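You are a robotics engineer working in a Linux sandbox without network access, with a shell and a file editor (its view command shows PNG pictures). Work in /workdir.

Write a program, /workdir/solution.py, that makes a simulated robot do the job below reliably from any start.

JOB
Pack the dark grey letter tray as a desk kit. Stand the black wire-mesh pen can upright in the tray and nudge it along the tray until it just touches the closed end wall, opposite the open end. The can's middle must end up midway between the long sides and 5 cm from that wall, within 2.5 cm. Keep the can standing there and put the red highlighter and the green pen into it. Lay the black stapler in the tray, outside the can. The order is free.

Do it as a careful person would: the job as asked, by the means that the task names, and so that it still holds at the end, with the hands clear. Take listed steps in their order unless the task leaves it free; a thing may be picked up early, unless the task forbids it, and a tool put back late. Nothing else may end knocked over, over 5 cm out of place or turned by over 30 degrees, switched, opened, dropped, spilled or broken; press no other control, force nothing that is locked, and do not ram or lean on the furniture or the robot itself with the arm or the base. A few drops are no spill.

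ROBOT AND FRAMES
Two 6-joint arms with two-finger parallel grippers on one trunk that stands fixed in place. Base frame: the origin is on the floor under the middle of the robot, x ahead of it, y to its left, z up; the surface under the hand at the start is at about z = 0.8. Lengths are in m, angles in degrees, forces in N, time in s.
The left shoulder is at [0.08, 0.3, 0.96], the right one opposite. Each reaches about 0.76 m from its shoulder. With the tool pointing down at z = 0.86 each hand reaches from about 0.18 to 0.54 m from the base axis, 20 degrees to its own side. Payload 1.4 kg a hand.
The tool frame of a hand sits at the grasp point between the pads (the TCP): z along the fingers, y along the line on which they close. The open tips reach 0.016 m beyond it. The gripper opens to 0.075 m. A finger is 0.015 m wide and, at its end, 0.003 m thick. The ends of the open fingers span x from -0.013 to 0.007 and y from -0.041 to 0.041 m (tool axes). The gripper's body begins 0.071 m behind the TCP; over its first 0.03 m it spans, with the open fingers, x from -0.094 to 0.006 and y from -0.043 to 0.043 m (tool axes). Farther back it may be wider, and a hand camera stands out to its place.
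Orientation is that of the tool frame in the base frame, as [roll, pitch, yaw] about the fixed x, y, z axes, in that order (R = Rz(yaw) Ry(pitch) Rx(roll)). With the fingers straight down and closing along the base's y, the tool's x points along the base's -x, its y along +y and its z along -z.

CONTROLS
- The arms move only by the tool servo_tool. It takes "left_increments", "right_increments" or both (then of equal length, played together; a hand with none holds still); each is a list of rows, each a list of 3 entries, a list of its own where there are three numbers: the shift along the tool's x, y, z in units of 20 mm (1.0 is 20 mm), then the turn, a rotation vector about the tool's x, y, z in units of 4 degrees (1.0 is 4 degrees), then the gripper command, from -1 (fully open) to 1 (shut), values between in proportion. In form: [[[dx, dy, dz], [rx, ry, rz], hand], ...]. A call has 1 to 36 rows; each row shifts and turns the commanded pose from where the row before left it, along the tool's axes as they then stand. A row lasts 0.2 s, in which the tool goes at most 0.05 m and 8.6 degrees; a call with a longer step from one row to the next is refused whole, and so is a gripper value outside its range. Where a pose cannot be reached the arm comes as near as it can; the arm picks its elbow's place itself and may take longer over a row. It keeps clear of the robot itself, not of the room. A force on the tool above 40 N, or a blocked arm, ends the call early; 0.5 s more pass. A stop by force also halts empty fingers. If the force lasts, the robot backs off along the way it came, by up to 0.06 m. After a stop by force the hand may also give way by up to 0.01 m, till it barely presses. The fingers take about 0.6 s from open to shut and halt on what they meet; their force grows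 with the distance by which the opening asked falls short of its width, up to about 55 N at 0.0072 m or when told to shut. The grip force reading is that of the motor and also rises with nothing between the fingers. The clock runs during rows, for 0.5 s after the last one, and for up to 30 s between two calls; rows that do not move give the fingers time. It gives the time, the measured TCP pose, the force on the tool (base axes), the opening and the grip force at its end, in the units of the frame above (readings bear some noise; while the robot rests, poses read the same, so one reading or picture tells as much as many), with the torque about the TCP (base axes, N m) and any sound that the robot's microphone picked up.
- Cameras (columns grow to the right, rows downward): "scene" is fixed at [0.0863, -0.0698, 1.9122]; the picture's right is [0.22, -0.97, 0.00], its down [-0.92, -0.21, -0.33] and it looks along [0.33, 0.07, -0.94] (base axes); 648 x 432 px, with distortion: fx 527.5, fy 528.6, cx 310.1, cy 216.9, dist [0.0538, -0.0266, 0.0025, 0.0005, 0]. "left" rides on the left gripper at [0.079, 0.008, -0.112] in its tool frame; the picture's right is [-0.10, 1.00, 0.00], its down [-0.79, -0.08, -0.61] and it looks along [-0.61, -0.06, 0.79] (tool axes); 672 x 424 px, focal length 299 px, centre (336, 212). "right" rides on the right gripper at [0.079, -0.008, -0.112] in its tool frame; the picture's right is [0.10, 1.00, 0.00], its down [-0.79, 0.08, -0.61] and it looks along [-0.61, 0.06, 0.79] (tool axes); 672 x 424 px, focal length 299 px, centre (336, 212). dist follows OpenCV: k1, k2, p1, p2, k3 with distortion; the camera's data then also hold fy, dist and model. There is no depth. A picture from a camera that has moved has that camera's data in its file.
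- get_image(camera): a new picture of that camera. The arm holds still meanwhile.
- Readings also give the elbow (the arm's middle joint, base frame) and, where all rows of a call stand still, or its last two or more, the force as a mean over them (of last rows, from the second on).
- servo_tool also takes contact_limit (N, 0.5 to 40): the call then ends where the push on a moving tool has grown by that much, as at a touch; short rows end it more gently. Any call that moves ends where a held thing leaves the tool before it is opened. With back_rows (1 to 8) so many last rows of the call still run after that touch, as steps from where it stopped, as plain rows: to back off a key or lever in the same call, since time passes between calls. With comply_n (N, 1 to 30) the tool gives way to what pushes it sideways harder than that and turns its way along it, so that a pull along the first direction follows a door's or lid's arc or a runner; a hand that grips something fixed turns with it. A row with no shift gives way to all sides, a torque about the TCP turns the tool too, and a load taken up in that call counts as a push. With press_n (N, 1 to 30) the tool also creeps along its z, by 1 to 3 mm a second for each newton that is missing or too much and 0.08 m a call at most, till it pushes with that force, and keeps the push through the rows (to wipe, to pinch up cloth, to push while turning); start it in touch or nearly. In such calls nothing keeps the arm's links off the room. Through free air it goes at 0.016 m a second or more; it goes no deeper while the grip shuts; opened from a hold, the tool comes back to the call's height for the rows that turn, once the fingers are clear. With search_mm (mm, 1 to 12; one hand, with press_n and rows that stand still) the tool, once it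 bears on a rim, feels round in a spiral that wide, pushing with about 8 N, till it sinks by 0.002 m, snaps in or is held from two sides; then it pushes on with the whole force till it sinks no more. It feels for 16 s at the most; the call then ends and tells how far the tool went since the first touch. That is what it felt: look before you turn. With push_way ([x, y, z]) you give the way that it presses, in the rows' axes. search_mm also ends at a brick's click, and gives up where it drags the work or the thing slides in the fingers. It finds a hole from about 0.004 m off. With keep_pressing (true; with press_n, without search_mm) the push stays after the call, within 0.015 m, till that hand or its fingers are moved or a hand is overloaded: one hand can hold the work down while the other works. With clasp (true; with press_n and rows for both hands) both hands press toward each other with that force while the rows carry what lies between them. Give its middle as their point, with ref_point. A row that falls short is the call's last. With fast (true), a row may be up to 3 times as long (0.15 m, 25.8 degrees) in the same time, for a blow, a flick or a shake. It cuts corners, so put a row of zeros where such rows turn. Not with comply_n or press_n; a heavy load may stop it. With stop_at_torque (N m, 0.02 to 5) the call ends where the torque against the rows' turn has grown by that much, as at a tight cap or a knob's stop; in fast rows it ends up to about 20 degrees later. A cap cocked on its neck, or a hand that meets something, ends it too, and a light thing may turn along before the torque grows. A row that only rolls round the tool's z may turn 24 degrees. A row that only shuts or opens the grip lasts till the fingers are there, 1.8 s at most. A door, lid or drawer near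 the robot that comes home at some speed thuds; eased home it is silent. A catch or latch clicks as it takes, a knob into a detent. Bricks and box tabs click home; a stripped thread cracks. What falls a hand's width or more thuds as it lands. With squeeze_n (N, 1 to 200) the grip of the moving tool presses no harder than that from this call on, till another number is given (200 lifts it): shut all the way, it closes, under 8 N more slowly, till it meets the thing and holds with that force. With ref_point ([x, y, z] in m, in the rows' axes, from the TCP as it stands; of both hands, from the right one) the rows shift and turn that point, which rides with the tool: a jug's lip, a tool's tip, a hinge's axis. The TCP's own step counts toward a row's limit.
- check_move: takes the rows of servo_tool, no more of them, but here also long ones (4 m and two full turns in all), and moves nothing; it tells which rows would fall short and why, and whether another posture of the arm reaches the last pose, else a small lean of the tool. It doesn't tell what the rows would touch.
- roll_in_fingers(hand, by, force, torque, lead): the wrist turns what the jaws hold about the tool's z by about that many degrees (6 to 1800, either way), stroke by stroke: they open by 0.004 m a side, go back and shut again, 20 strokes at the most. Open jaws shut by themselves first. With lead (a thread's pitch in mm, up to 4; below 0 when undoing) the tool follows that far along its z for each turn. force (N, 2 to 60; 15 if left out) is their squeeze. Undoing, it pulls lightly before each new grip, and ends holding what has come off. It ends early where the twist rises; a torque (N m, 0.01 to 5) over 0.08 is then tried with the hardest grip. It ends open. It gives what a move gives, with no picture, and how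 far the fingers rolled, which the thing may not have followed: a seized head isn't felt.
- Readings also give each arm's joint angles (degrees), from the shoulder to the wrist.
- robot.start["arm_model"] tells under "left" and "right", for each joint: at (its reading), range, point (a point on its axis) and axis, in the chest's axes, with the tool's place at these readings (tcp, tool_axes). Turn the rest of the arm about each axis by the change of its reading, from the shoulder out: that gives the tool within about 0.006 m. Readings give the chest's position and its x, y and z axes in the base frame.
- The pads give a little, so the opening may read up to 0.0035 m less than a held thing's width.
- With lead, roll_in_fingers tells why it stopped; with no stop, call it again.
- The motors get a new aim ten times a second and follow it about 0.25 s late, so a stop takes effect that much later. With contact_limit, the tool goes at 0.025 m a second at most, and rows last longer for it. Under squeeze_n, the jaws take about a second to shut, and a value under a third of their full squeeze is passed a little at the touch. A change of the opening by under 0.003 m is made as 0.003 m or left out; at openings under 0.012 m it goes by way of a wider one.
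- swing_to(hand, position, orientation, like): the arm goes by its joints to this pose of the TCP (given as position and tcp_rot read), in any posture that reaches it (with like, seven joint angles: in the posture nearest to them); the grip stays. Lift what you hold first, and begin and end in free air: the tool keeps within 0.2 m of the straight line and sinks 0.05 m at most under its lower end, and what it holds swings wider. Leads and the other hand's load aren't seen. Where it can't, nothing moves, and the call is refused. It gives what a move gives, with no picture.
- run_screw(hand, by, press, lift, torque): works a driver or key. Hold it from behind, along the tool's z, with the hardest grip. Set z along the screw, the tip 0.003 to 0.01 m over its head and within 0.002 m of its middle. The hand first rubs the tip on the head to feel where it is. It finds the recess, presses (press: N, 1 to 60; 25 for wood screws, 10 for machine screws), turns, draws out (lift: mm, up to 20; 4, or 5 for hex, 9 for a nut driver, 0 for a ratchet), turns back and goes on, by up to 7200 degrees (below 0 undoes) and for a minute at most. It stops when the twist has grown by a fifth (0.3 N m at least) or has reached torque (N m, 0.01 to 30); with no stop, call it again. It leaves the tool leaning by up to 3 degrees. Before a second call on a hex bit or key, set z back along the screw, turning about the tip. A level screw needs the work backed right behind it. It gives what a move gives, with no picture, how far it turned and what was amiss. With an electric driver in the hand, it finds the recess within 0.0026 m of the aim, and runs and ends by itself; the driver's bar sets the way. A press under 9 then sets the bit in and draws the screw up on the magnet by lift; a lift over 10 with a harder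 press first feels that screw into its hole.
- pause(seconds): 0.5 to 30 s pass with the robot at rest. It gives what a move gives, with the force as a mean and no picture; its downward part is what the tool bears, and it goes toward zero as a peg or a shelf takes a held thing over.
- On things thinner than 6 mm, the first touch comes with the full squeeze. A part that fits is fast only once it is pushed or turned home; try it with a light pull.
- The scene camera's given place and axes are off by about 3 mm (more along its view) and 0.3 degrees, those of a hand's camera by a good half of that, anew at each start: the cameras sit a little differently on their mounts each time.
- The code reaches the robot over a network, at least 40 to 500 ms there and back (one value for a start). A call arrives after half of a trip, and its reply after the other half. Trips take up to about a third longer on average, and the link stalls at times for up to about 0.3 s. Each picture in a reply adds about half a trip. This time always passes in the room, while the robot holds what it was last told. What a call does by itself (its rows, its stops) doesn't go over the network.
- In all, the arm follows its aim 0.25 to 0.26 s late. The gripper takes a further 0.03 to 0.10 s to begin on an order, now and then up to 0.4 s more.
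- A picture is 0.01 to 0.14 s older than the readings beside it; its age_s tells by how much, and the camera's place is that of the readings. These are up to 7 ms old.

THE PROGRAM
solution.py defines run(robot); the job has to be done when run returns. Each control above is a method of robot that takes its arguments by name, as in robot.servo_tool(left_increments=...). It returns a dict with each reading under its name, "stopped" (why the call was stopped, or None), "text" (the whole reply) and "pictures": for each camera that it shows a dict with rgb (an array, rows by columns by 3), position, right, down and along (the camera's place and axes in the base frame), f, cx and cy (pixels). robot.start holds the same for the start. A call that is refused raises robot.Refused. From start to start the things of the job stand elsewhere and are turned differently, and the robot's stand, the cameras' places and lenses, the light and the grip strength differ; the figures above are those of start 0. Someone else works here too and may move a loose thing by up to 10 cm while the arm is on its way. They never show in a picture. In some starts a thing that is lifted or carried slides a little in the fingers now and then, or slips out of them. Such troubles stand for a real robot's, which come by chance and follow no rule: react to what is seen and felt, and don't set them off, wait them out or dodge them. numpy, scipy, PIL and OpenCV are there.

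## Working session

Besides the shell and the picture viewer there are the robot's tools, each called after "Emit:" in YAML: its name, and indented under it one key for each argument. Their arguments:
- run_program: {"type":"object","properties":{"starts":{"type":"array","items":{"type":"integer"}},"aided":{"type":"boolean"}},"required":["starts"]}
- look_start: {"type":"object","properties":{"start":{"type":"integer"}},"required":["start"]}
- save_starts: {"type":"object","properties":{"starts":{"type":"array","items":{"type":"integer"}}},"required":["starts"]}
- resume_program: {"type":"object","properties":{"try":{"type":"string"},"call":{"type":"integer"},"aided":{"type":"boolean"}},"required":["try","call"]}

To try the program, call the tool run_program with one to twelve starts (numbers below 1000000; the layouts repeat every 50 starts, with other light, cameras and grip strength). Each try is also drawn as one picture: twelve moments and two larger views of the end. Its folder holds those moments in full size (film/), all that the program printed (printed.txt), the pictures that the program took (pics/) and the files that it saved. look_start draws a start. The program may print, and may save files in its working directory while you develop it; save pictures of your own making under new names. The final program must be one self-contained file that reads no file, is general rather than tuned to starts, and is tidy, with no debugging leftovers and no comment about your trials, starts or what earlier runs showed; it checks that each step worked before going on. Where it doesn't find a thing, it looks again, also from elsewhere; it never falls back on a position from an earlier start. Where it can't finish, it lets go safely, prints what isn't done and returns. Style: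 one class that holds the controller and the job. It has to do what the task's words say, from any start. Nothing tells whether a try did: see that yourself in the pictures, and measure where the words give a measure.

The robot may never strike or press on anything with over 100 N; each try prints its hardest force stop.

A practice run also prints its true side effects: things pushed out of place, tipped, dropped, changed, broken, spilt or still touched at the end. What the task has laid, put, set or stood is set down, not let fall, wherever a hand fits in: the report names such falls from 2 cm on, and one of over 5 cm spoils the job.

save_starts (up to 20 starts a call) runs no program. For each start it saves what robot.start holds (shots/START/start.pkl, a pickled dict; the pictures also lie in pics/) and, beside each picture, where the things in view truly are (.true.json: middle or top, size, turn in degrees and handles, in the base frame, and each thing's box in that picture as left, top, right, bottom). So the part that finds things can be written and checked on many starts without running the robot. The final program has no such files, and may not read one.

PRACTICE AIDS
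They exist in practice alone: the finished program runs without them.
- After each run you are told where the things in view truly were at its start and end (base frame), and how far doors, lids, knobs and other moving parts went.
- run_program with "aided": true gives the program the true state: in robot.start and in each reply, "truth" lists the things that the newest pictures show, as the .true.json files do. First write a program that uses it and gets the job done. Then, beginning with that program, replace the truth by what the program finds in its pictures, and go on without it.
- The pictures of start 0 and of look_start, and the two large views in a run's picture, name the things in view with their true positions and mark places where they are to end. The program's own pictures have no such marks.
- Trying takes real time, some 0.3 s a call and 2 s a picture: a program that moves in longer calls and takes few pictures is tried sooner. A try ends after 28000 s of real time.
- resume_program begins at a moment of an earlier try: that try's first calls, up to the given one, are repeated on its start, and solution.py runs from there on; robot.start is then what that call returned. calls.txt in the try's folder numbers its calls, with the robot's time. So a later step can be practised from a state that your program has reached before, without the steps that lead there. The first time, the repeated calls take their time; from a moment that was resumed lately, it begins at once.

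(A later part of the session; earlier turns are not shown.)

```bash
cd /workdir && wc -l src/*.py dev/*.py && cat src/a_head.py
```

```text
   112 src/a_head.py
   293 src/b_motion.py
   285 src/c_vision.py
   278 src/d_job.py
    57 src/e_tail.py
    86 dev/base.py
    13 dev/d1.py
     5 dev/d2.py
   158 dev/debug.py
    13 dev/e1.py
    31 dev/e2.py
    43 dev/e3.py
     5 dev/ed.py
    24 dev/geo.py
    35 dev/load.py
    49 dev/mock.py
    17 dev/mont.py
    11 dev/s1.py
     8 dev/s2.py
    32 dev/s3.py
     8 dev/s4.py
    18 dev/s5.py
    22 dev/s6.py
    10 dev/t.py
    14 dev/t1.py
    28 dev/t2.py
    30 dev/t3.py
    48 dev/t4.py
    29 dev/t5.py
    17 dev/t6.py
    12 dev/t7.py
    13 dev/t8.py
    11 dev/t9.py
    22 dev/tab.py
   122 dev/vis0.py
    11 dev/z1.py
     6 dev/z2.py
    22 dev/z3.py
     6 dev/z4.py
  2004 total
"""Packs a letter tray as a desk kit: pen can against the closed end, two pens in the can, stapler beside it.

The job runs as a loop: look at the table, do the first step that is still open, look again.
Poses are 4 x 4 matrices in the base frame, lengths are in m and angles in degrees. A thing's frame
lies under its middle, with x along it (for the tray: toward the closed end). An arm's angles are
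azimuth, shoulder, elbow, wrist pitch, wrist swing and roll.
"""
from types import SimpleNamespace as Record

import cv2
import numpy as np
from numpy.linalg import inv, norm
from scipy.optimize import least_squares
from scipy.spatial.transform import Rotation

TABLE = 0.8
TRAY_FLOOR, TRAY_HEIGHT = 0.004, 0.072
TRAY_OUTSIDE, TRAY_INSIDE = np.array([0.17, 0.125]), np.array([0.1625, 0.1175])
CAN_RADIUS, CAN_BORE, CAN_HEIGHT, CAN_FLOOR = 0.04, 0.036, 0.098, 0.003
CAN_AT_WALL = TRAY_INSIDE[0] - CAN_RADIUS
SIZES = {'highlighter': (0.122, 0.017, 0.017), 'pen': (0.142, 0.01, 0.01), 'stapler': (0.15, 0.038, 0.058)}
PENS = ('highlighter', 'pen')

# Per thing: the opening to come down with, the opening to let go with, the squeeze (N) and the lift.
HANDLING = {
    'can': Record(opening=0.052, release=0.036, squeeze=35, lift=0.09),
    'highlighter': Record(opening=0.042, release=0.036, squeeze=25, lift=0.07),
    'pen': Record(opening=0.036, release=0.03, squeeze=25, lift=0.07),
    'stapler': Record(opening=0.07, release=0.058, squeeze=45, lift=0.09),
}

FULL_OPENING, FINGERTIP = 0.075, 0.016
SHOULDER_AHEAD, ELBOW_STRAIGHT, WRIST_LENGTH, WRIST_TO_TCP = 0.02, 13.8, 0.0741, (0.0445, 0, 0.166)
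LOWEST = np.array([-100, -80, ELBOW_STRAIGHT + 8, -86, -86, -116])
HIGHEST = np.array([100, 110, 165, 86, 86, 116])
DEAD_BAND = np.array([0.25, 0.5, 0.35, 0.3, 0.4, 0.35])
OFFSET_SPREAD = np.array([1.2, 1.0, 1.4, 2.4, 2.2, 3.2])
OFFSET_DRIFT = np.array([0.5, 0.5, 0.6, 0.8, 0.8, 1.0])
POSTURE_WEIGHTS = np.array([1, 1, 1, 0.6, 0.6, 0.4])
UNFIT = 11
RUN_UP = 0.016
DOWN = np.diag([-1., 1, -1, 1])
DARK, BLACK, RED, GREEN = range(4)

# Per thing: the colour map, its level and the height at which a core of some radius shows that level, the steps
# of a search in place and turn, and the score from which a fit counts.
LOOKS = {
    'tray': Record(colour=DARK, level=0.55, height=0.03, core=0.06, step=0.014, turn=6, sure=0.4),
    'can': Record(colour=BLACK, level=0.6, height=0.004, core=0.016, step=0.004, turn=360, sure=0.3),
    'stapler': Record(colour=BLACK, level=0.55, height=0.03, core=0.008, step=0.007, turn=8, sure=0.5),
    'highlighter': Record(colour=RED, level=0.65, height=0.008, core=0.002, step=0.004, turn=8, sure=0.4),
    'pen': Record(colour=GREEN, level=0.7, height=0.005, core=0.001, step=0.004, turn=6, sure=0.35),
}


def pose(x=0., y=0., z=0., yaw=0., pitch=0., roll=0.):
    """Poses with R = Rz(yaw) Ry(pitch) Rx(roll); the arguments broadcast."""
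    x, y, z, *angles = np.broadcast_arrays(x, y, z, yaw, pitch, roll)
    (ca, cb, cc), (sa, sb, sc) = np.cos(np.radians(angles)), np.sin(np.radians(angles))
    zero = np.zeros(x.shape)
    return np.stack([ca * cb, ca * sb * sc - sa * cc, ca * sb * cc + sa * sc, x,
                     sa * cb, sa * sb * sc + ca * cc, sa * sb * cc - ca * sc, y,
                     -sb, cb * sc, cb * cc, z, zero, zero, zero, zero + 1], -1).reshape(x.shape + (4, 4))


def apply(poses, points):
    """Points (M x 3) carried by each of the poses."""
    return np.asarray(points) @ np.swapaxes(poses[..., :3, :3], -1, -2) + poses[..., None, :3, 3]


def spot(poses):
    """The position part of poses."""
    return poses[..., :3, 3]


def shift(vectors):
    """Poses that only translate."""
    return pose(*np.moveaxis(np.asarray(vectors, float), -1, 0))


def bearing(vectors):
    """The direction of vectors about the vertical."""
    return np.degrees(np.arctan2(vectors[..., 1], vectors[..., 0]))


def grid(*axes):
    """All combinations of the given values, as one flat array per axis."""
    return [axis.ravel() for axis in np.meshgrid(*axes, indexing='ij')]


def circle(radius, height, count):
    """Points on a level circle."""
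    angle = np.arange(count) * 2 * np.pi / count
    return np.c_[radius * np.cos(angle), radius * np.sin(angle), np.full(count, height)]


class DeskKit:
    """The controller of both arms and the job that they do."""

    def __init__(self, robot):
        self.robot = robot
        self.reading = robot.start
        self.random = np.random.default_rng(0)
        self.outlines = self.make_outlines()
        self.things = {}
        self.packed = set()
        self.front = None
        self.clutter = np.zeros((120, 140))
        self.can_stands = None
        self.nudges = 0
        self.arms = [self.make_arm('left', 1), self.make_arm('right', -1)]
```

```bash
cd /workdir && cat src/b_motion.py
```

```text
    # ------------------------------------------------------------------ kinematics

    def make_arm(self, name, side):
        """An arm's measures and running state. `offset` is its true angles less its read ones."""
        points = np.array(self.robot.start['arm_model'][name]['point'])
        arm = Record(name=name, side=side, root=self.robot.start['chest position'] + points[0] * [1, 1, 0],
                     upper=norm(points[3] - points[2]), fore=norm(points[4] - points[3]),
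                     offset=np.zeros(6), doubt=np.diag(OFFSET_SPREAD ** 2), sighted=None,
                     slack=np.zeros(6), lag=np.zeros(6), width=FULL_OPENING, load=None,
                     rest=np.array([55. * side, -20, 110, 60, 0, 0]))
        arm.aim = self.read_tool(arm)
        arm.angles = self.measure(arm)
        return arm

    def read_tool(self, arm):
        return pose(*self.reading[arm.name + '_position'], *self.reading[arm.name + '_tcp_rot'][::-1])

    def measure(self, arm):
        """The arm's true angles by the last reading."""
        return self.inverse(arm, self.read_tool(arm)) + arm.offset

    @staticmethod
    def chain(arm, angles):
        """The shoulder, the elbow, the wrist's pitch joint and the wrist's centre."""
        azimuth, shoulder, elbow, pitch = np.radians(np.moveaxis(angles, -1, 0)[:4])
        slopes = [np.pi / 2 + 0 * shoulder, shoulder, shoulder + elbow - np.radians(ELBOW_STRAIGHT),
                  shoulder + elbow + pitch]
        links = [length * np.stack([np.sin(slope) * np.cos(azimuth), np.sin(slope) * np.sin(azimuth), np.cos(slope)], -1)
                 for length, slope in zip((SHOULDER_AHEAD, arm.upper, arm.fore, WRIST_LENGTH), slopes)]
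        return arm.root + np.cumsum(links, 0)

    def forward(self, arm, angles):
        azimuth, shoulder, elbow, pitch, swing, roll = np.moveaxis(angles, -1, 0)
        wrist = pose(*np.moveaxis(self.chain(arm, angles)[-1], -1, 0), azimuth, shoulder + elbow + pitch - 180, swing)
        return wrist @ DOWN @ pose(yaw=roll) @ pose(*WRIST_TO_TCP)

    @staticmethod
    def inverse(arm, tools):
        """The angles for tool poses; out of reach, the elbow comes out straight."""
        axes = tools[..., :3, :3]
        wrist = spot(tools) - axes @ WRIST_TO_TCP - arm.root
        azimuth = np.arctan2(wrist[..., 1], wrist[..., 0])
        cos, sin = np.cos(azimuth), np.sin(azimuth)
        along = axes[..., 2]
        tilt = np.arctan2(along[..., 0] * cos + along[..., 1] * sin, -along[..., 2])
        swing = np.arcsin(np.clip(along[..., 1] * cos - along[..., 0] * sin, -1, 1))
        back = -np.stack([np.cos(tilt) * cos, np.cos(tilt) * sin, np.sin(tilt)], -1)
        roll = np.arctan2(-(back * axes[..., 1]).sum(-1), (back * axes[..., 0]).sum(-1))
        out = norm(wrist[..., :2], axis=-1) - SHOULDER_AHEAD - WRIST_LENGTH * np.sin(tilt)
        up = wrist[..., 2] + WRIST_LENGTH * np.cos(tilt)
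        bend = np.arccos(np.clip((out ** 2 + up ** 2 - arm.upper ** 2 - arm.fore ** 2) / (2 * arm.upper * arm.fore), -1, 1))
        shoulder = np.arctan2(out, up) - np.arctan2(arm.fore * np.sin(bend), arm.upper + arm.fore * np.cos(bend))
        elbow = bend + np.radians(ELBOW_STRAIGHT)
        return np.degrees(np.stack([azimuth, shoulder, elbow, np.pi - tilt - shoulder - elbow, swing, roll], -1))

    @staticmethod
    def leeway(arm, angles):
        """How far the angles keep from the nearest end of their ranges, both as read and as they are."""
        room = np.minimum(angles - np.maximum(arm.offset, 0) - LOWEST, HIGHEST + np.minimum(arm.offset, 0) - angles)
        return room.min(-1)

    # ------------------------------------------------------------------ motion

    def command(self, arm, rows, **options):
        """Plays rows of (shift, turn) with the arm's present opening; raises if the robot stops them."""
        grip = float(np.clip(1 - 2 * arm.width / FULL_OPENING, -1, 1))
        rows = [[list(step / 0.02), list(turn / 4), grip] for step, turn in rows]
        for first in range(0, len(rows), 36):
            self.reading = self.robot.servo_tool(**{arm.name + '_increments': rows[first:first + 36]}, **options)
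            if self.reading['stopped']:
                arm.aim, arm.angles = self.read_tool(arm), self.measure(arm)
                arm.slack, arm.lag = np.zeros(6), np.zeros(6)
                raise RuntimeError('the %s arm was stopped: %s' % (arm.name, self.reading['stopped'][:120]))

    def follow(self, arm, path, pace=0.025):
        """Moves along a path of true angles, leading each joint by its dead band."""
        path = np.vstack([arm.angles, path])
        tools = self.forward(arm, path)
        steps = inv(tools[:-1]) @ tools[1:]
        turns = np.degrees(Rotation.from_matrix(steps[:, :3, :3]).magnitude())
        progress = np.r_[0, np.cumsum(np.maximum(norm(spot(steps), axis=1) / pace, turns / 5) + 1e-9)]
        share = np.linspace(0, 1, int(1.2 * progress[-1]) + 3)[1:]
        eased = (share - 0.1 * np.sin(2 * np.pi * share)) * progress[-1]
        rows = []
        for angles in np.stack([np.interp(eased, progress, joint) for joint in path.T], -1):
            arm.slack = np.clip(arm.slack + (angles - arm.angles) / 0.12, -1, 1)
            aim = self.forward(arm, angles - arm.offset + arm.lag + DEAD_BAND * arm.slack)
            step = inv(arm.aim) @ aim
            turn = Rotation.from_matrix(step[:3, :3]).as_rotvec()
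            parts = int(max(norm(spot(step)) / 0.048, np.degrees(norm(turn)) / 8.3)) + 1
            rows += [(Rotation.from_rotvec(-turn * part / parts).apply(spot(step) / parts), np.degrees(turn) / parts)
                     for part in range(parts)]
            arm.aim, arm.angles = aim, angles
        self.command(arm, rows)

    def settle(self, arm, tolerance=0.002):
        """Takes out what friction and sag have left between the wanted pose and the measured one."""
        wanted = arm.angles
        probes = [[0, 0, 0], [0.1, 0, 0], [0, 0.05, 0]]
        for attempt in range(4):
            found = self.measure(arm)
            arm.lag = np.clip(arm.lag + arm.angles - found, -4, 4)
            arm.angles = found
            miss = apply(self.forward(arm, found), probes) - apply(self.forward(arm, wanted), probes)
            if attempt == 3 or norm(miss, axis=1).max() < tolerance:
                break
            self.follow(arm, wanted)

    def slide(self, arm, tools, pace=0.012):
        """Moves through tool poses that lie close together."""
        path = self.inverse(arm, tools)
        if self.leeway(arm, path).min() < -4:
            raise RuntimeError('the %s arm does not reach far enough' % arm.name)
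        self.follow(arm, path, pace)

    def travel(self, arm, goal):
        """Goes to the given angles by the clearest of a number of paths: raised, swung early or late, or bowed."""
        span = goal - arm.angles
        share = np.linspace(0, 1, int(np.abs(span * [1, 1, 1, 0.6, 0.6, 0.4]).max() / 1.5) + 12)
        ends = self.clearance(arm, np.array([arm.angles, goal]))
        allowed = np.minimum(0.035, np.minimum(ends[0] + 0.15 * share, ends[1] + 0.15 * (1 - share)))
        rise = np.outer([0, 2, 4, 7, 10, 14, 20], [0, -1, 0, 0.5, 0, 0])
        stages = [(rise, np.zeros(7)), (np.repeat(rise[::2], 4, 0), np.tile([-0.8, -0.45, 0.45, 0.8], 4)),
                  (self.random.normal([0, -10, 5, 0, 0, 0], [8, 10, 14, 12, 0, 0], (100, 6)), self.random.uniform(-0.9, 0.9, 100))]
        options = []
        for bows, delays in stages:
            warp = np.multiply.outer(np.outer(delays, np.minimum(share, 1 - share)), [-1, 1, 1, 1, 1, 1])
            bow = np.minimum(1, 1.5 * np.sin(np.pi * share))[:, None] * bows[:, None]
            paths = arm.angles + (share[:, None] + warp) * span + bow
            paths[:, :-1] = np.clip(paths[:, :-1], LOWEST + arm.offset, HIGHEST + arm.offset)
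            lack = (allowed - self.clearance(arm, paths.reshape(-1, 6)).reshape(len(bows), -1)).max(1)
            options += zip(np.maximum(lack, 0) / 0.001 + norm(bows, axis=1) / 5 + np.abs(delays), lack, paths)
            _, lack, path = min(options, key=lambda option: option[0])
            if lack < 0.004:
                break
        if lack > 0.02:
            raise RuntimeError('no clear way for the %s arm' % arm.name)
        self.follow(arm, path, 0.02 if arm.load else 0.03)

    def jaws(self, arm, width, **options):
        """Sets the opening and returns what it reads then."""
        arm.width = width
        self.command(arm, [(np.zeros(3), np.zeros(3))] * 2, **options)
        return self.reading[arm.name + '_opening']

    def ascent(self, arm, tools, way, give, shares):
        """Poses along `way` from the tools; `give` leans and draws in the far end so that it stays in reach."""
        shares = np.reshape(shares, (-1,) + (1,) * (tools.ndim - 2))
        pivot = shift(spot(tools)) @ pose(yaw=bearing(spot(tools) - arm.root))
        lean = pose(x=-0.0015 * give * shares ** 2, pitch=-give * shares ** 2)
        return shift(shares[..., None] * way) @ pivot @ lean @ inv(pivot) @ tools

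    def way_out(self, arm, tool, way):
        """The straightest reachable run of poses from the tool pose along `way`."""
        runs = [self.ascent(arm, tool, np.asarray(way), give, np.linspace(0, 1, 16)) for give in (0, 3, 6, 10, 15, 22)]
        return max(runs, key=lambda run: min(self.leeway(arm, self.inverse(arm, run[1:])).min(), 3))

    def withdraw(self, arm, way):
        self.slide(arm, self.way_out(arm, self.forward(arm, arm.angles), way), 0.015)

    def park(self, arm):
        """Lifts the hand clear and folds the arm away to its side."""
        if np.abs(arm.angles - arm.rest).max() > 10:
            height = spot(self.forward(arm, arm.angles))[2] - TABLE
            if height < 0.13:
                self.withdraw(arm, [0, 0, 0.16 - height])
            self.travel(arm, arm.rest)

    # ------------------------------------------------------------------ room and clearance

    @staticmethod
    def finger_points(widths, count):
        """Points on the edges and backs of both fingers, in the tool frame, for each opening."""
        depth = FINGERTIP - 0.068 * np.linspace(0, 1, count) ** 1.3
        stations = [-0.052, -0.04, -0.018, FINGERTIP]
        slant = np.interp(depth, stations, [-0.094, -0.065, -0.04, -0.006])
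        thick = np.interp(depth, stations, [0.027, 0.027, 0.011, 0.003])
        finger = np.vstack([np.c_[0.006 + across * (slant - 0.006), out * thick, depth]
                            for across, out in ((0, 0), (0, 1), (0.5, 1), (1, 0.7), (1, 0))])
        finger = finger + np.multiply.outer(widths, [0, 0.5, 0])[..., None, :]
        return np.concatenate([finger, finger * [1, -1, 1]], -2)

    def arm_parts(self, arm, angles):
        """Groups of balls (centres, radius) that cover the arm up to the roots of the fingers."""
        tools, (shoulder, elbow, wrist, centre) = self.forward(arm, angles), self.chain(arm, angles)
        share = np.linspace(0, 1, 5)[:, None]
        body = np.stack(grid([-0.076, -0.044, -0.012], [-0.028, 0, 0.028], [-0.078]), -1)
        return [(apply(tools, body), 0.023),
                (apply(tools, [[-0.0445, 0, -0.11], [-0.0445, 0, -0.14]]), 0.035),
                (apply(tools, [[x, 0.008 * arm.side, -0.118] for x in (0, 0.017, 0.034, 0.051, 0.068)]), 0.009),
                (apply(tools, [[0.085, 0.008 * arm.side, -0.118]]), 0.018)] + [
            (start[..., None, :] + share * (end - start)[..., None, :], 0.045)
            for start, end in ((centre, wrist), (wrist, elbow), (elbow, shoulder))]

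    @staticmethod
    def balls(name):
        """Centres and radius of balls that stand for a carried thing."""
        if name == 'can':
            return np.vstack([circle(CAN_RADIUS - 0.004, z, 14) for z in (0.004, 0.05, CAN_HEIGHT - 0.004)]), 0.004
        length, width, height = SIZES[name]
        x, z = grid(np.linspace(width - length, length - width, 12) / 2, np.unique([width / 2, height - width / 2]))
        return np.c_[x, 0 * x, z], width / 2

    def obstacles(self):
        """Boxes (name, frame, half size): the things, the robot's stand, and the sides where other gear may stand."""
        boxes = []

        def add(name, frame, low, high):
            boxes.append((name, frame @ shift(np.add(low, high) / 2), np.abs(np.subtract(high, low)) / 2))

        add('stand', np.eye(4), (-0.3, -0.42, 0), (0.14, 0.42, 0.895))
        add('stand', np.eye(4), (-0.1, -0.06, 0), (0.06, 0.06, 2))
        left, right, back = 0.15, -0.15, 0.7
        for name, frame in self.things.items():
            if name in SIZES and not (name in PENS and name in self.packed):
                add(name, frame, np.multiply(SIZES[name], [-0.5, -0.5, 0]), np.multiply(SIZES[name], [0.5, 0.5, 1]))
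            reach = np.stack(grid([-1, 1], [-1, 1], [0]), -1) * ([*TRAY_OUTSIDE, 0] if name == 'tray' else 0.05)
            x, y, _ = apply(frame, reach).T
            left, right, back = max(left, y.max()), min(right, y.min()), max(back, x.max())
        if 'tray' in self.things:
            tray, (x, y), (inner_x, inner_y) = self.things['tray'], TRAY_OUTSIDE, TRAY_INSIDE
            add('floor', tray, (-x, -y, 0), (x, y, TRAY_FLOOR))
            add('tray', tray, (inner_x, -y, 0), (x, y, TRAY_HEIGHT))
            add('tray', tray, (-x, -y, 0), (-inner_x, y, 0.024))
            for side in (-1, 1):
                add('tray', tray, (-x, side * inner_y, 0), (x, side * y, TRAY_HEIGHT))
                add('tray', tray, (-x, side * (y - 0.035), 0), (-inner_x, side * y, TRAY_HEIGHT))
        add('gear', np.eye(4), (0.48, max(left + 0.03, 0.32), 0), (2, 2, 2))
        add('gear', np.eye(4), (0.68, left + 0.02, 0), (2, 2, TABLE + 0.2))
        add('gear', np.eye(4), (0.56, -2, 0), (2, right - 0.04, TABLE + 0.13))
        add('gear', np.eye(4), (back + 0.05, -2, 0), (2, 2, 2))
        return boxes

    def distance(self, points, skip=()):
        """The distance of points from everything on the table and from the table itself."""
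        points = points.astype(np.float32)
        gap = points[..., 2] - (-1 if 'table' in skip else TABLE)
        for name, frame, half in self.obstacles():
            if name not in skip:
                beyond = np.abs(apply(inv(frame).astype(np.float32), points)) - half.astype(np.float32)
                outside = np.maximum(beyond, 0) ** 2
                inside = np.minimum(np.maximum(np.maximum(beyond[..., 0], beyond[..., 1]), beyond[..., 2]), 0)
                gap = np.minimum(gap, np.sqrt(outside[..., 0] + outside[..., 1] + outside[..., 2]) + inside)
        if 'can' in self.things and 'can' not in skip:
            x, y, z = np.moveaxis(apply(inv(self.things['can']), points), -1, 0)
            aside, above = np.abs(np.hypot(x, y) - CAN_RADIUS + 0.0015), np.maximum(np.abs(z - CAN_HEIGHT / 2) - CAN_HEIGHT / 2, 0)
            gap = np.minimum(gap, np.hypot(aside, above) - 0.0015)
            if self.packed & set(PENS) and 'pens' not in skip:
                gap = np.minimum(gap, np.hypot(aside, np.maximum(z - CAN_HEIGHT - 0.025, 0)) - 0.015)
        return gap

    def clearance(self, arm, angles, width=None, load=None, touch=()):
        """The least gap around the arm and its load. The fingers and the load may meet what `touch` names."""
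        load = load or arm.load
        held = (load.name,) if load else ()
        tools = self.forward(arm, angles)
        fingers = apply(tools, self.finger_points(arm.width if width is None else width, 8))
        gap = self.distance(fingers, held + touch).min(-1)
        parts = self.arm_parts(arm, angles)
        centres = np.concatenate([part for part, _ in parts], -2)[..., :-2, :]
        radii = np.concatenate([np.full(part.shape[-2], radius) for part, radius in parts])[:-2]
        other = next(other for other in self.arms if other is not arm)
        around = np.minimum(self.distance(centres, held), np.hypot(
            np.maximum(self.from_clutter(centres), 0), np.maximum(centres[..., 2] - TABLE - 0.03, 0)))
        around = np.minimum(around, norm(centres - self.chain(other, other.angles)[-1], axis=-1) - 0.17)
        around = np.minimum(around, norm(centres - arm.root, axis=-1) - 0.06)
        gap = np.minimum(gap, (around - radii).min(-1))
        if load:
            centres, radius = self.balls(load.name)
            gap = np.minimum(gap, self.distance(apply(tools @ inv(load.grasp), centres), held + touch).min(-1) - radius)
        return gap

    def rate(self, arm, tools, width, touch, name=None, grasps=None, way=(0, 0, 0.08)):
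        """The cost of working at each tool pose (over UNFIT where it can't be done), with `name` held by `grasps`."""
        shape = tools.shape[:-2]
        tools = tools.reshape(-1, 4, 4)
        way = np.broadcast_to(way, shape + (3,)).reshape(-1, 3)
        angles = self.inverse(arm, tools)
        room = self.leeway(arm, angles)
        cost = np.full(len(tools), np.inf)
        for chunk in np.array_split(np.flatnonzero(room > 0), np.count_nonzero(room > 0) // 1000 + 1):
            if not len(chunk):
                continue
            above = np.max([self.leeway(arm, self.inverse(arm, self.ascent(arm, tools[chunk], way[chunk], give, 1.)[0]))
                            - give / 2 for give in (0, 6, 15)], 0)
            load = name and Record(name=name, grasp=np.broadcast_to(grasps, shape + (4, 4)).reshape(-1, 4, 4)[chunk])
            gap = self.clearance(arm, angles[chunk], np.broadcast_to(width, shape).ravel()[chunk], load, touch)
            strain = (np.maximum(1 - room[chunk] / 12, 0) ** 2 + np.maximum(1 - above / 5, 0) ** 2 / 4
                      + (angles[chunk, 4] / 100) ** 2 + (angles[chunk, 5] / 250) ** 2)
            squeeze = 5 * np.maximum(1 - gap / 0.024, 0) ** 2 + 2000 * np.maximum(0.004 - gap, 0)
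            cost[chunk] = np.where(above > -7, strain + squeeze, np.inf)
        return cost.reshape(shape)
```

```bash
cd /workdir && cat src/c_vision.py
```

```text
    # ------------------------------------------------------------------ pictures

    @staticmethod
    def make_outlines():
        """Each thing's outline as probes: a cross-section, the edge's direction, the thickness behind it, a colour."""
        def rod(first, last, count, radius, colour):
            return [(circle(radius, x, 8)[:, [2, 0, 1]] + [0, 0, radius], [way, 0, 0], radius, colour)
                    for x in np.linspace(first, last, count) for way in (-1, 1)]

        def end(x, way, radius, colour, weight):
            return [(circle(0.7 * radius, x, 8)[:, [2, 0, 1]] + [0, 0, radius], [0, way, 0], 0.02, colour)] * weight

        length, width = TRAY_OUTSIDE - 0.001
        walls = ([(x, side * width, -side, 0) for side in (-1, 1) for x in np.linspace(-0.15, 0.15, 12)]
                 + [(length, y, 0, 1) for y in np.linspace(-0.105, 0.105, 10)] + [(-length, y, 0, -1) for y in (-0.108, 0.108)])
        tray = [([[x, y, TRAY_HEIGHT], point], [a, b, 0], 0.05, DARK) for x, y, a, b in walls
                for point in ([x, y, TRAY_HEIGHT], [x - 0.006 * b, y + 0.006 * a, 0])]
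        tray += [([[0.006 - length, y, 0], [0.005 - length, y, 0.02]], [0, -1, 0], 0.05, DARK) for y in np.linspace(-0.075, 0.075, 18)]
        can = []
        for x, y, _ in circle(1, 0, 24):
            rim = [[r * x, r * y, z] for r in (0.037, CAN_RADIUS) for z in (0.092, CAN_HEIGHT)]
            base = [[r * x, r * y, z] for r in (-CAN_RADIUS, CAN_RADIUS) for z in (0, 0.007)]
            can += [(rim, [-y, x, 0], 0.002, BLACK), (rim, [y, -x, 0], 0.002, BLACK), (base, [-y, x, 0], 0.02, BLACK)]
        stapler = [([[x, side * y, z] for side in (-1, 1) for y, z in ((0.019, 0.002), (0.018, 0.043 - 0.08 * x), (0.009, 0.051 - 0.08 * x))],
                    [way, 0, 0], 0.019, BLACK) for x in np.linspace(-0.06, 0.06, 10) for way in (-1, 1)]
        stapler += [([[way * x, y, z] for x, z in ((0.075, 0.004), (0.073, 0.03), (0.066, 0.048 - 0.005 * way))] * 2,
                     [0, way, 0], 0.03, BLACK) for way in (-1, 1) for y in (-0.008, -0.003, 0.003, 0.008)]
        highlighter = (rod(-0.048, 0.056, 12, 0.008, RED) + end(-0.053, -1, 0.008, RED, 3) + end(0.061, 1, 0.008, RED, 3)
                       + end(0.009, 1, 0.008, RED, 1) + end(0.013, -1, 0.008, RED, 1))
        pen = (rod(-0.055, 0.016, 10, 0.005, GREEN) + rod(0.029, 0.05, 4, 0.005, BLACK)
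               + end(-0.06, -1, 0.005, GREEN, 3) + end(0.022, 1, 0.005, GREEN, 3))
        probes = dict(tray=tray, can=can, stapler=stapler, highlighter=highlighter, pen=pen)
        return {name: Record(**dict(zip(('points', 'along', 'depth', 'colour'), map(np.array, zip(*rows)))))
                for name, rows in probes.items()}

    def white(self, camera):
        """The colour that the pale table top has in a camera."""
        rgb = self.robot.start['pictures'][camera]['rgb'].reshape(-1, 3).astype(np.float32)
        pale = rgb[np.ptp(rgb, axis=1) <= 0.2 * rgb.mean(1)]
        return np.median(pale[pale.mean(1) >= np.percentile(pale.mean(1), 60)], 0)

    def look(self, arm=None):
        """A view from the scene camera or from a hand: its true pose, three colour maps and what the robot hides."""
        camera = arm.name if arm else 'scene'
        picture = self.robot.get_image(camera=camera)['pictures'][camera]
        rgb, focal, centre = picture['rgb'].astype(np.float32), picture['f'], (picture['cx'], picture['cy'])
        if 'dist' in picture:
            lens, ideal = [np.array([[focal, 0, centre[0]], [0, fy, centre[1]], [0, 0, 1]]) for fy in (picture.get('fy', focal), focal)]
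            maps = cv2.initUndistortRectifyMap(lens, np.array(picture['dist'], float), None, ideal, rgb.shape[1::-1], cv2.CV_32FC1)
            rgb = cv2.remap(rgb, *maps, cv2.INTER_CUBIC, borderMode=cv2.BORDER_REPLICATE).clip(0, 255)
        rgb = cv2.GaussianBlur(rgb, (0, 0), 0.6) / self.white(camera)
        red, green, blue = np.moveaxis(rgb + 0.03, 2, 0)
        given = shift(picture['position'])
        given[:3, :3] = np.transpose([picture['right'], picture['down'], picture['along']])
        light = np.minimum(rgb.mean(2), 0.8) + 0.03
        bluish = np.clip(0.3 + 5 * (2 * blue / (red + green) - 1), 0, 0.83)
        view = Record(focal=focal, centre=np.array(centre), pose=given, blurred={}, maps=np.array([
            light, np.maximum(light, bluish), np.minimum(np.maximum(green, blue) / red, 0.95),
            np.minimum(np.maximum(red, blue) / green, 0.97) ** 2], np.float32))
        if arm:
            view.angles, view.mount = self.measure(arm) - arm.offset, inv(self.read_tool(arm)) @ given
            view.pose = self.camera_pose(arm, view, arm.offset)
        view.hidden = self.robot_mask(view)
        return view

    def camera_pose(self, arm, view, offset):
        return self.forward(arm, view.angles + offset) @ view.mount

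    @staticmethod
    def project(view, points, camera=None):
        """Pixels of points; those behind the camera land far outside the picture."""
        points = np.asarray(points, float)
        local = apply(inv(view.pose if camera is None else camera), points.reshape(-1, 3)).reshape(points.shape)
        return local[..., :2] / np.maximum(local[..., 2:], 1e-3) * view.focal + view.centre

    def paint(self, view, mask, centres, radius):
        """Marks the hull of some balls in a mask."""
        around = circle(radius, 0, 8) @ view.pose[:3, :3].T
        centres = centres[apply(inv(view.pose), centres)[:, 2] > 0.02]
        if len(centres):
            pixels = self.project(view, centres[:, None] + around).reshape(-1, 2)
            cv2.fillConvexPoly(mask, cv2.convexHull(pixels.clip(-9000, 9000).astype(np.int32)), 1)

    def robot_mask(self, view):
        mask = np.zeros(view.maps.shape[1:], np.uint8)
        for arm in self.arms:
            angles = self.measure(arm)
            tool = self.forward(arm, angles)
            own = norm(spot(view.pose) - spot(tool)) < 0.16
            parts = self.arm_parts(arm, angles)[:1 if own else None]
            fingers = apply(tool, self.finger_points(self.reading[arm.name + '_opening'], 8))
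            for centres, radius in parts + [(finger, 0) for finger in np.split(fingers, 2)]:
                self.paint(view, mask, centres, radius + (0.004 if own else 0.012))
            if arm.load:
                centres, radius = self.balls(arm.load.name)
                self.paint(view, mask, apply(tool @ inv(arm.load.grasp), centres), radius + 0.006)
        return mask

    # ------------------------------------------------------------------ finding things

    @staticmethod
    def trace(view, outline, frames):
        """For things at the frames: each probe's pixel, its outward normal, its depth and which of its points is outermost."""
        local = (inv(view.pose) @ frames).astype(np.float32)
        points = apply(local, outline.points.reshape(-1, 3).astype(np.float32)).reshape((-1,) + outline.points.shape)
        depth = np.maximum(points[..., 2], 0.01)
        x, y = points[..., 0] / depth, points[..., 1] / depth
        along = outline.along.astype(np.float32) @ np.swapaxes(local[:, :3, :3], 1, 2)
        normal = np.stack([y[..., 0] * along[..., 2] - along[..., 1], along[..., 0] - x[..., 0] * along[..., 2]], -1)
        normal /= norm(normal, axis=-1, keepdims=True) + 1e-6
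        outermost = (x * normal[..., :1] + y * normal[..., 1:]).argmax(-1)[..., None]
        pixels = np.concatenate([np.take_along_axis(axis, outermost, -1) for axis in (x, y)], -1)
        return pixels * view.focal + view.centre, normal, depth[..., 0], outermost[..., 0]

    @staticmethod
    def sample(view, pixels, colour, blur=0):
        """Map values at pixels; not a number where the robot hides them or the picture ends."""
        if blur not in view.blurred:
            maps = np.array([cv2.GaussianBlur(layer, (0, 0), blur) if blur else layer for layer in view.maps])
            maps[:, view.hidden > 0] = maps[:, 0] = maps[:, -1] = np.nan
            view.blurred[blur] = maps.reshape(-1, maps.shape[2])
        rows = view.maps.shape[1]
        x, y = pixels[..., 0].clip(-9, 9000), pixels[..., 1].clip(0, rows - 1) + colour * rows
        return cv2.remap(view.blurred[blur], x.astype(np.float32), y.astype(np.float32), cv2.INTER_LINEAR, borderValue=np.nan)

    def match(self, view, name, frames, gap):
        """How well the thing's outline fits at each frame (0 to 1), looking `gap` pixels to both sides, and the share seen."""
        outline = self.outlines[name]
        pixels, normal, depth, _ = self.trace(view, outline, frames)
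        blur = round(gap / 3, 1) if gap > 2 else 0
        inward = np.minimum(gap, outline.depth * view.focal / depth)[..., None]
        outer = self.sample(view, pixels + gap * normal, outline.colour, blur)
        inner = self.sample(view, pixels - inward * normal, outline.colour, blur)
        contrast = np.clip(1.5 * (outer - inner) / np.maximum(outer, inner), -0.3, 1)
        seen = np.isfinite(contrast)
        return np.where(seen, contrast, 0.2).mean(1), seen.mean(1)

    def climb(self, score, spread, gaps, count=120, rounds=5):
        """Maximises score(changes, gap) over changes of about `spread`, from coarse gaps to fine ones."""
        best, scatter = np.zeros(len(spread)), np.diag(np.square(spread))
        for gap in np.repeat(gaps, rounds):
            tries = self.random.multivariate_normal(best, scatter, count, method='eigh')
            tries[0] = best
            elite = tries[np.argsort(-score(tries, gap))[:count // 6]]
            scatter = 0.3 * scatter + 0.7 * (elite - best).T @ (elite - best) / len(elite)
            best = np.average(elite, 0, np.arange(len(elite), 0, -1))
        return best

    def refine(self, view, name, frame, reach, turn, pull=0.002):
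        """The best fit within about `reach` and `turn` of a frame: its frame, its score and the share seen."""
        scale = view.focal / norm(spot(frame) - spot(view.pose))
        fine = max(1.5, 0.0015 * scale)
        spread = np.array([reach, reach, 1e-6, turn if name != 'can' else 1e-6])

        def score(changes, gap):
            return self.match(view, name, frame @ pose(*changes.T), gap)[0] - pull * ((changes / spread) ** 2).sum(1)

        frame = frame @ pose(*self.climb(score, spread, np.geomspace(max(fine, 0.9 * reach * scale), fine, 3)))
        (fit,), (seen,) = self.match(view, name, frame[None], fine)
        score = (fit - 0.2 * (1 - seen)) / max(seen, 0.01)
        return Record(frame=frame, score=score, fit=fit, seen=seen, sure=score > LOOKS[name].sure and seen > 0.12)

    def search(self, view, name, low=(0.18, -0.5), high=(0.95, 0.55)):
        """Fits of the thing anywhere between two corners on the table, the best first."""
        look = LOOKS[name]
        cells = np.stack(np.meshgrid(*[np.arange(a, b, look.step) for a, b in zip(low, high)], [TABLE], indexing='ij'), -1)[:, :, 0]
        value = self.sample(view, self.project(view, cells + [0, 0, look.height]), look.colour)
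        kernel = cv2.getStructuringElement(cv2.MORPH_ELLIPSE, (2 * int(look.core / look.step) + 1,) * 2)
        likely = cv2.erode((~(value > look.level)).astype(np.uint8), kernel) & np.isfinite(value)
        if not likely.any():
            return []
        index, yaw = grid(np.arange(np.count_nonzero(likely)), np.arange(0., 360, look.turn))
        frames = pose(*cells[likely > 0][index].T, yaw)
        gap = max(2, 0.9 * look.step * view.focal / norm(spot(frames).mean(0) - spot(view.pose)))
        score = np.concatenate([self.match(view, name, part, gap)[0] for part in np.array_split(frames, len(frames) // 2000 + 1)])
        fits = []
        for _ in range(5):
            best = frames[score.argmax()]
            fits.append(self.refine(view, name, best, look.step, look.turn / 2, 0))
            score[(norm(spot(frames) - spot(best), axis=1) < 0.03) & (frames[:, :3, 0] @ best[:3, 0] > 0.8)] = -1
        return sorted(fits, key=lambda fit: -fit.fit)

    def map_clutter(self, view):
        """Notes how far each table cell is from anything dark or coloured that is not one of the job's things."""
        ours = np.zeros_like(view.hidden)
        for name, frame in self.things.items():
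            corners = np.stack(grid([-1, 1], [-1, 1], [0, 1]), -1) * [*TRAY_OUTSIDE, TRAY_HEIGHT]
            centres, radius = (corners, 0) if name == 'tray' else self.balls(name)
            self.paint(view, ours, apply(frame, centres), radius + 0.012)
        cells = np.stack(np.meshgrid(np.arange(120) / 100, np.arange(-70, 70) / 100, [TABLE + 0.01], indexing='ij'), -1)[:, :, 0]
        pixels = self.project(view, cells)
        dark, red, green = [self.sample(view, pixels, colour) for colour in (DARK, RED, GREEN)]
        other = ~((dark > 0.5) & (red > 0.8) & (green > 0.75)) & (cells[..., 0] > self.front - 0.03)
        other &= cv2.remap(ours, *np.moveaxis(pixels, -1, 0).astype(np.float32), cv2.INTER_NEAREST) == 0
        other = cv2.morphologyEx(other.astype(np.uint8), cv2.MORPH_OPEN, np.ones((2, 2), np.uint8))
        self.clutter = cv2.distanceTransform(1 - other, cv2.DIST_L2, 5) / 100

    def from_clutter(self, points):
        """The level distance of points from the clutter."""
        cell = np.clip(np.round(points[..., :2] * 100).astype(int) + [0, 70], 0, np.subtract(self.clutter.shape, 1))
        return self.clutter[cell[..., 0], cell[..., 1]] - 0.005

    # ------------------------------------------------------------------ hand cameras

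    def viewpoints(self, arm, points, margin=0.04):
        """Free postures whose hand camera shows the points above the fingers: angles, share shown and distance."""
        middle = np.mean(points, 0)
        toward = bearing(middle - arm.root)
        angles = self.random.uniform([toward - 25, -10, 35, -30, -40, -70], [toward + 25, 70, 140, 80, 40, 70], (30000, 6))
        tools = self.forward(arm, angles)
        start = self.robot.start
        picture = start['pictures'][arm.name]
        camera = shift(picture['position'])
        camera[:3, :3] = np.transpose([picture['right'], picture['down'], picture['along']])
        cameras = tools @ inv(pose(*start[arm.name + '_position'], *start[arm.name + '_tcp_rot'][::-1])) @ camera
        local = apply(inv(cameras), points)
        x, y = np.moveaxis(local[..., :2] / np.maximum(local[..., 2:], 1e-3), -1, 0)
        shown = ((np.abs(x) < 1) & (y > -0.64) & ((y < -0.18) | (np.abs(x) < 0.16) & (y < 0.15))).mean(1)
        good = np.flatnonzero((shown > 0.6 * shown.max()) & (spot(tools)[:, 2] > TABLE + 0.13) & (spot(tools)[:, 2] < TABLE + 0.33)
                              & (tools[:, 2, 2] < -0.2) & (self.leeway(arm, angles) > 5))
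        good = good[np.argsort(-shown[good])[:600]]
        good = good[self.clearance(arm, angles[good], FULL_OPENING) > margin]
        if not len(good) or not shown.max():
            raise RuntimeError('the %s hand has no place to look from' % arm.name)
        return angles[good], shown[good], norm(spot(cameras[good]) - middle, axis=1)

    def find_edges(self, view, name, frame):
        """The outline's points that lie near a clear edge, their normals and where along these the edge is."""
        outline = self.outlines[name]
        pixels, normal, _, outermost = [part[0] for part in self.trace(view, outline, frame[None])]
        steps = np.arange(-5, 5.1, 0.5)
        profile = self.sample(view, pixels[:, None] + steps[:, None] * normal[:, None], outline.colour[:, None])
        rise = profile[:, 4:] - profile[:, :-4]
        good = np.isfinite(rise).all(1) & (np.nan_to_num(rise).max(1) > 0.1)
        weight = np.maximum(rise[good] - 0.6 * rise[good].max(1, keepdims=True), 0)
        return (outline.points[np.arange(len(good)), outermost][good], normal[good],
                (pixels * normal).sum(1)[good] + weight @ steps[2:-2] / weight.sum(1))

    def sight(self, arm, view, target='tray'):
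        """Corrects the arm's offsets and the things' places by a hand's view. Returns each thing's fit.

        The offsets drift with the posture, so the doubt about them grows on the way from one sighting to the next.
        """
        away = 0 if arm.sighted is None else norm((view.angles - arm.sighted) * POSTURE_WEIGHTS)
        root = np.linalg.cholesky(arm.doubt + np.diag(OFFSET_DRIFT ** 2) * min(0.1 + away / 50, 2))
        frames = {name: frame for name, frame in self.standing().items() if self.match(view, name, frame[None], 2)[1] > 0.1}

        def warp(scaled):
            return view.pose @ inv(self.camera_pose(arm, view, arm.offset + scaled @ root.T))

        def score(scaled, gap):
            warps = warp(scaled)
            return sum(self.match(view, name, warps @ frame, gap)[0] * (1 if name in (target, 'tray') else 0.4)
                       for name, frame in frames.items()) - 0.004 * (scaled ** 2).sum(1)

        tries = np.array([self.climb(score, np.full(6, size), gaps, 200, 5)
                          for size, gaps in ((1.5, (24, 12, 6, 3)), (1, (16, 8, 4, 2.5)), (0.7, (8, 5, 3, 2.5)))])
        scaled = tries[score(tries, 3).argmax()]
        fits = {name: self.refine(view, name, warp(scaled) @ frame, 0.002, 1, 0.01) for name, frame in frames.items()}
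        edges = {name: self.find_edges(view, name, fit.frame) for name, fit in fits.items() if fit.sure}
        if sum(len(points) for points, _, _ in edges.values()) < 12:
            return fits

        def places(values):
            return {name: frames[name] @ pose(*change * [0.002, 0.002, 0.0007, 0.3 if name == 'tray' else 1.5])
                    for name, change in zip(edges, values[6:].reshape(-1, 4))}

        def misses(values):
            camera, rows = self.camera_pose(arm, view, arm.offset + root @ values[:6]), [values]
            for (points, normal, found), frame in zip(edges.values(), places(values).values()):
                miss = (self.project(view, apply(frame, points), camera) * normal).sum(1) - found
                rows.append(miss / (1 + (miss / 2) ** 2) ** 0.35 / 2.5)
            return np.concatenate(rows)

        best = least_squares(misses, np.r_[scaled, np.zeros(4 * len(edges))], max_nfev=20)
        self.things.update(places(best.x))
        arm.offset, arm.angles = arm.offset + root @ best.x[:6], arm.angles + root @ best.x[:6]
        arm.doubt, arm.sighted = root @ inv(best.jac.T @ best.jac)[:6, :6] @ root.T, view.angles
        view.pose = self.camera_pose(arm, view, arm.offset)
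        return fits

    def standing(self):
        """The things that rest on the table or in the tray."""
        held = [arm.load.name for arm in self.arms if arm.load]
        return {name: frame for name, frame in self.things.items() if name not in held and frame[2, 2] > 0.99}
```

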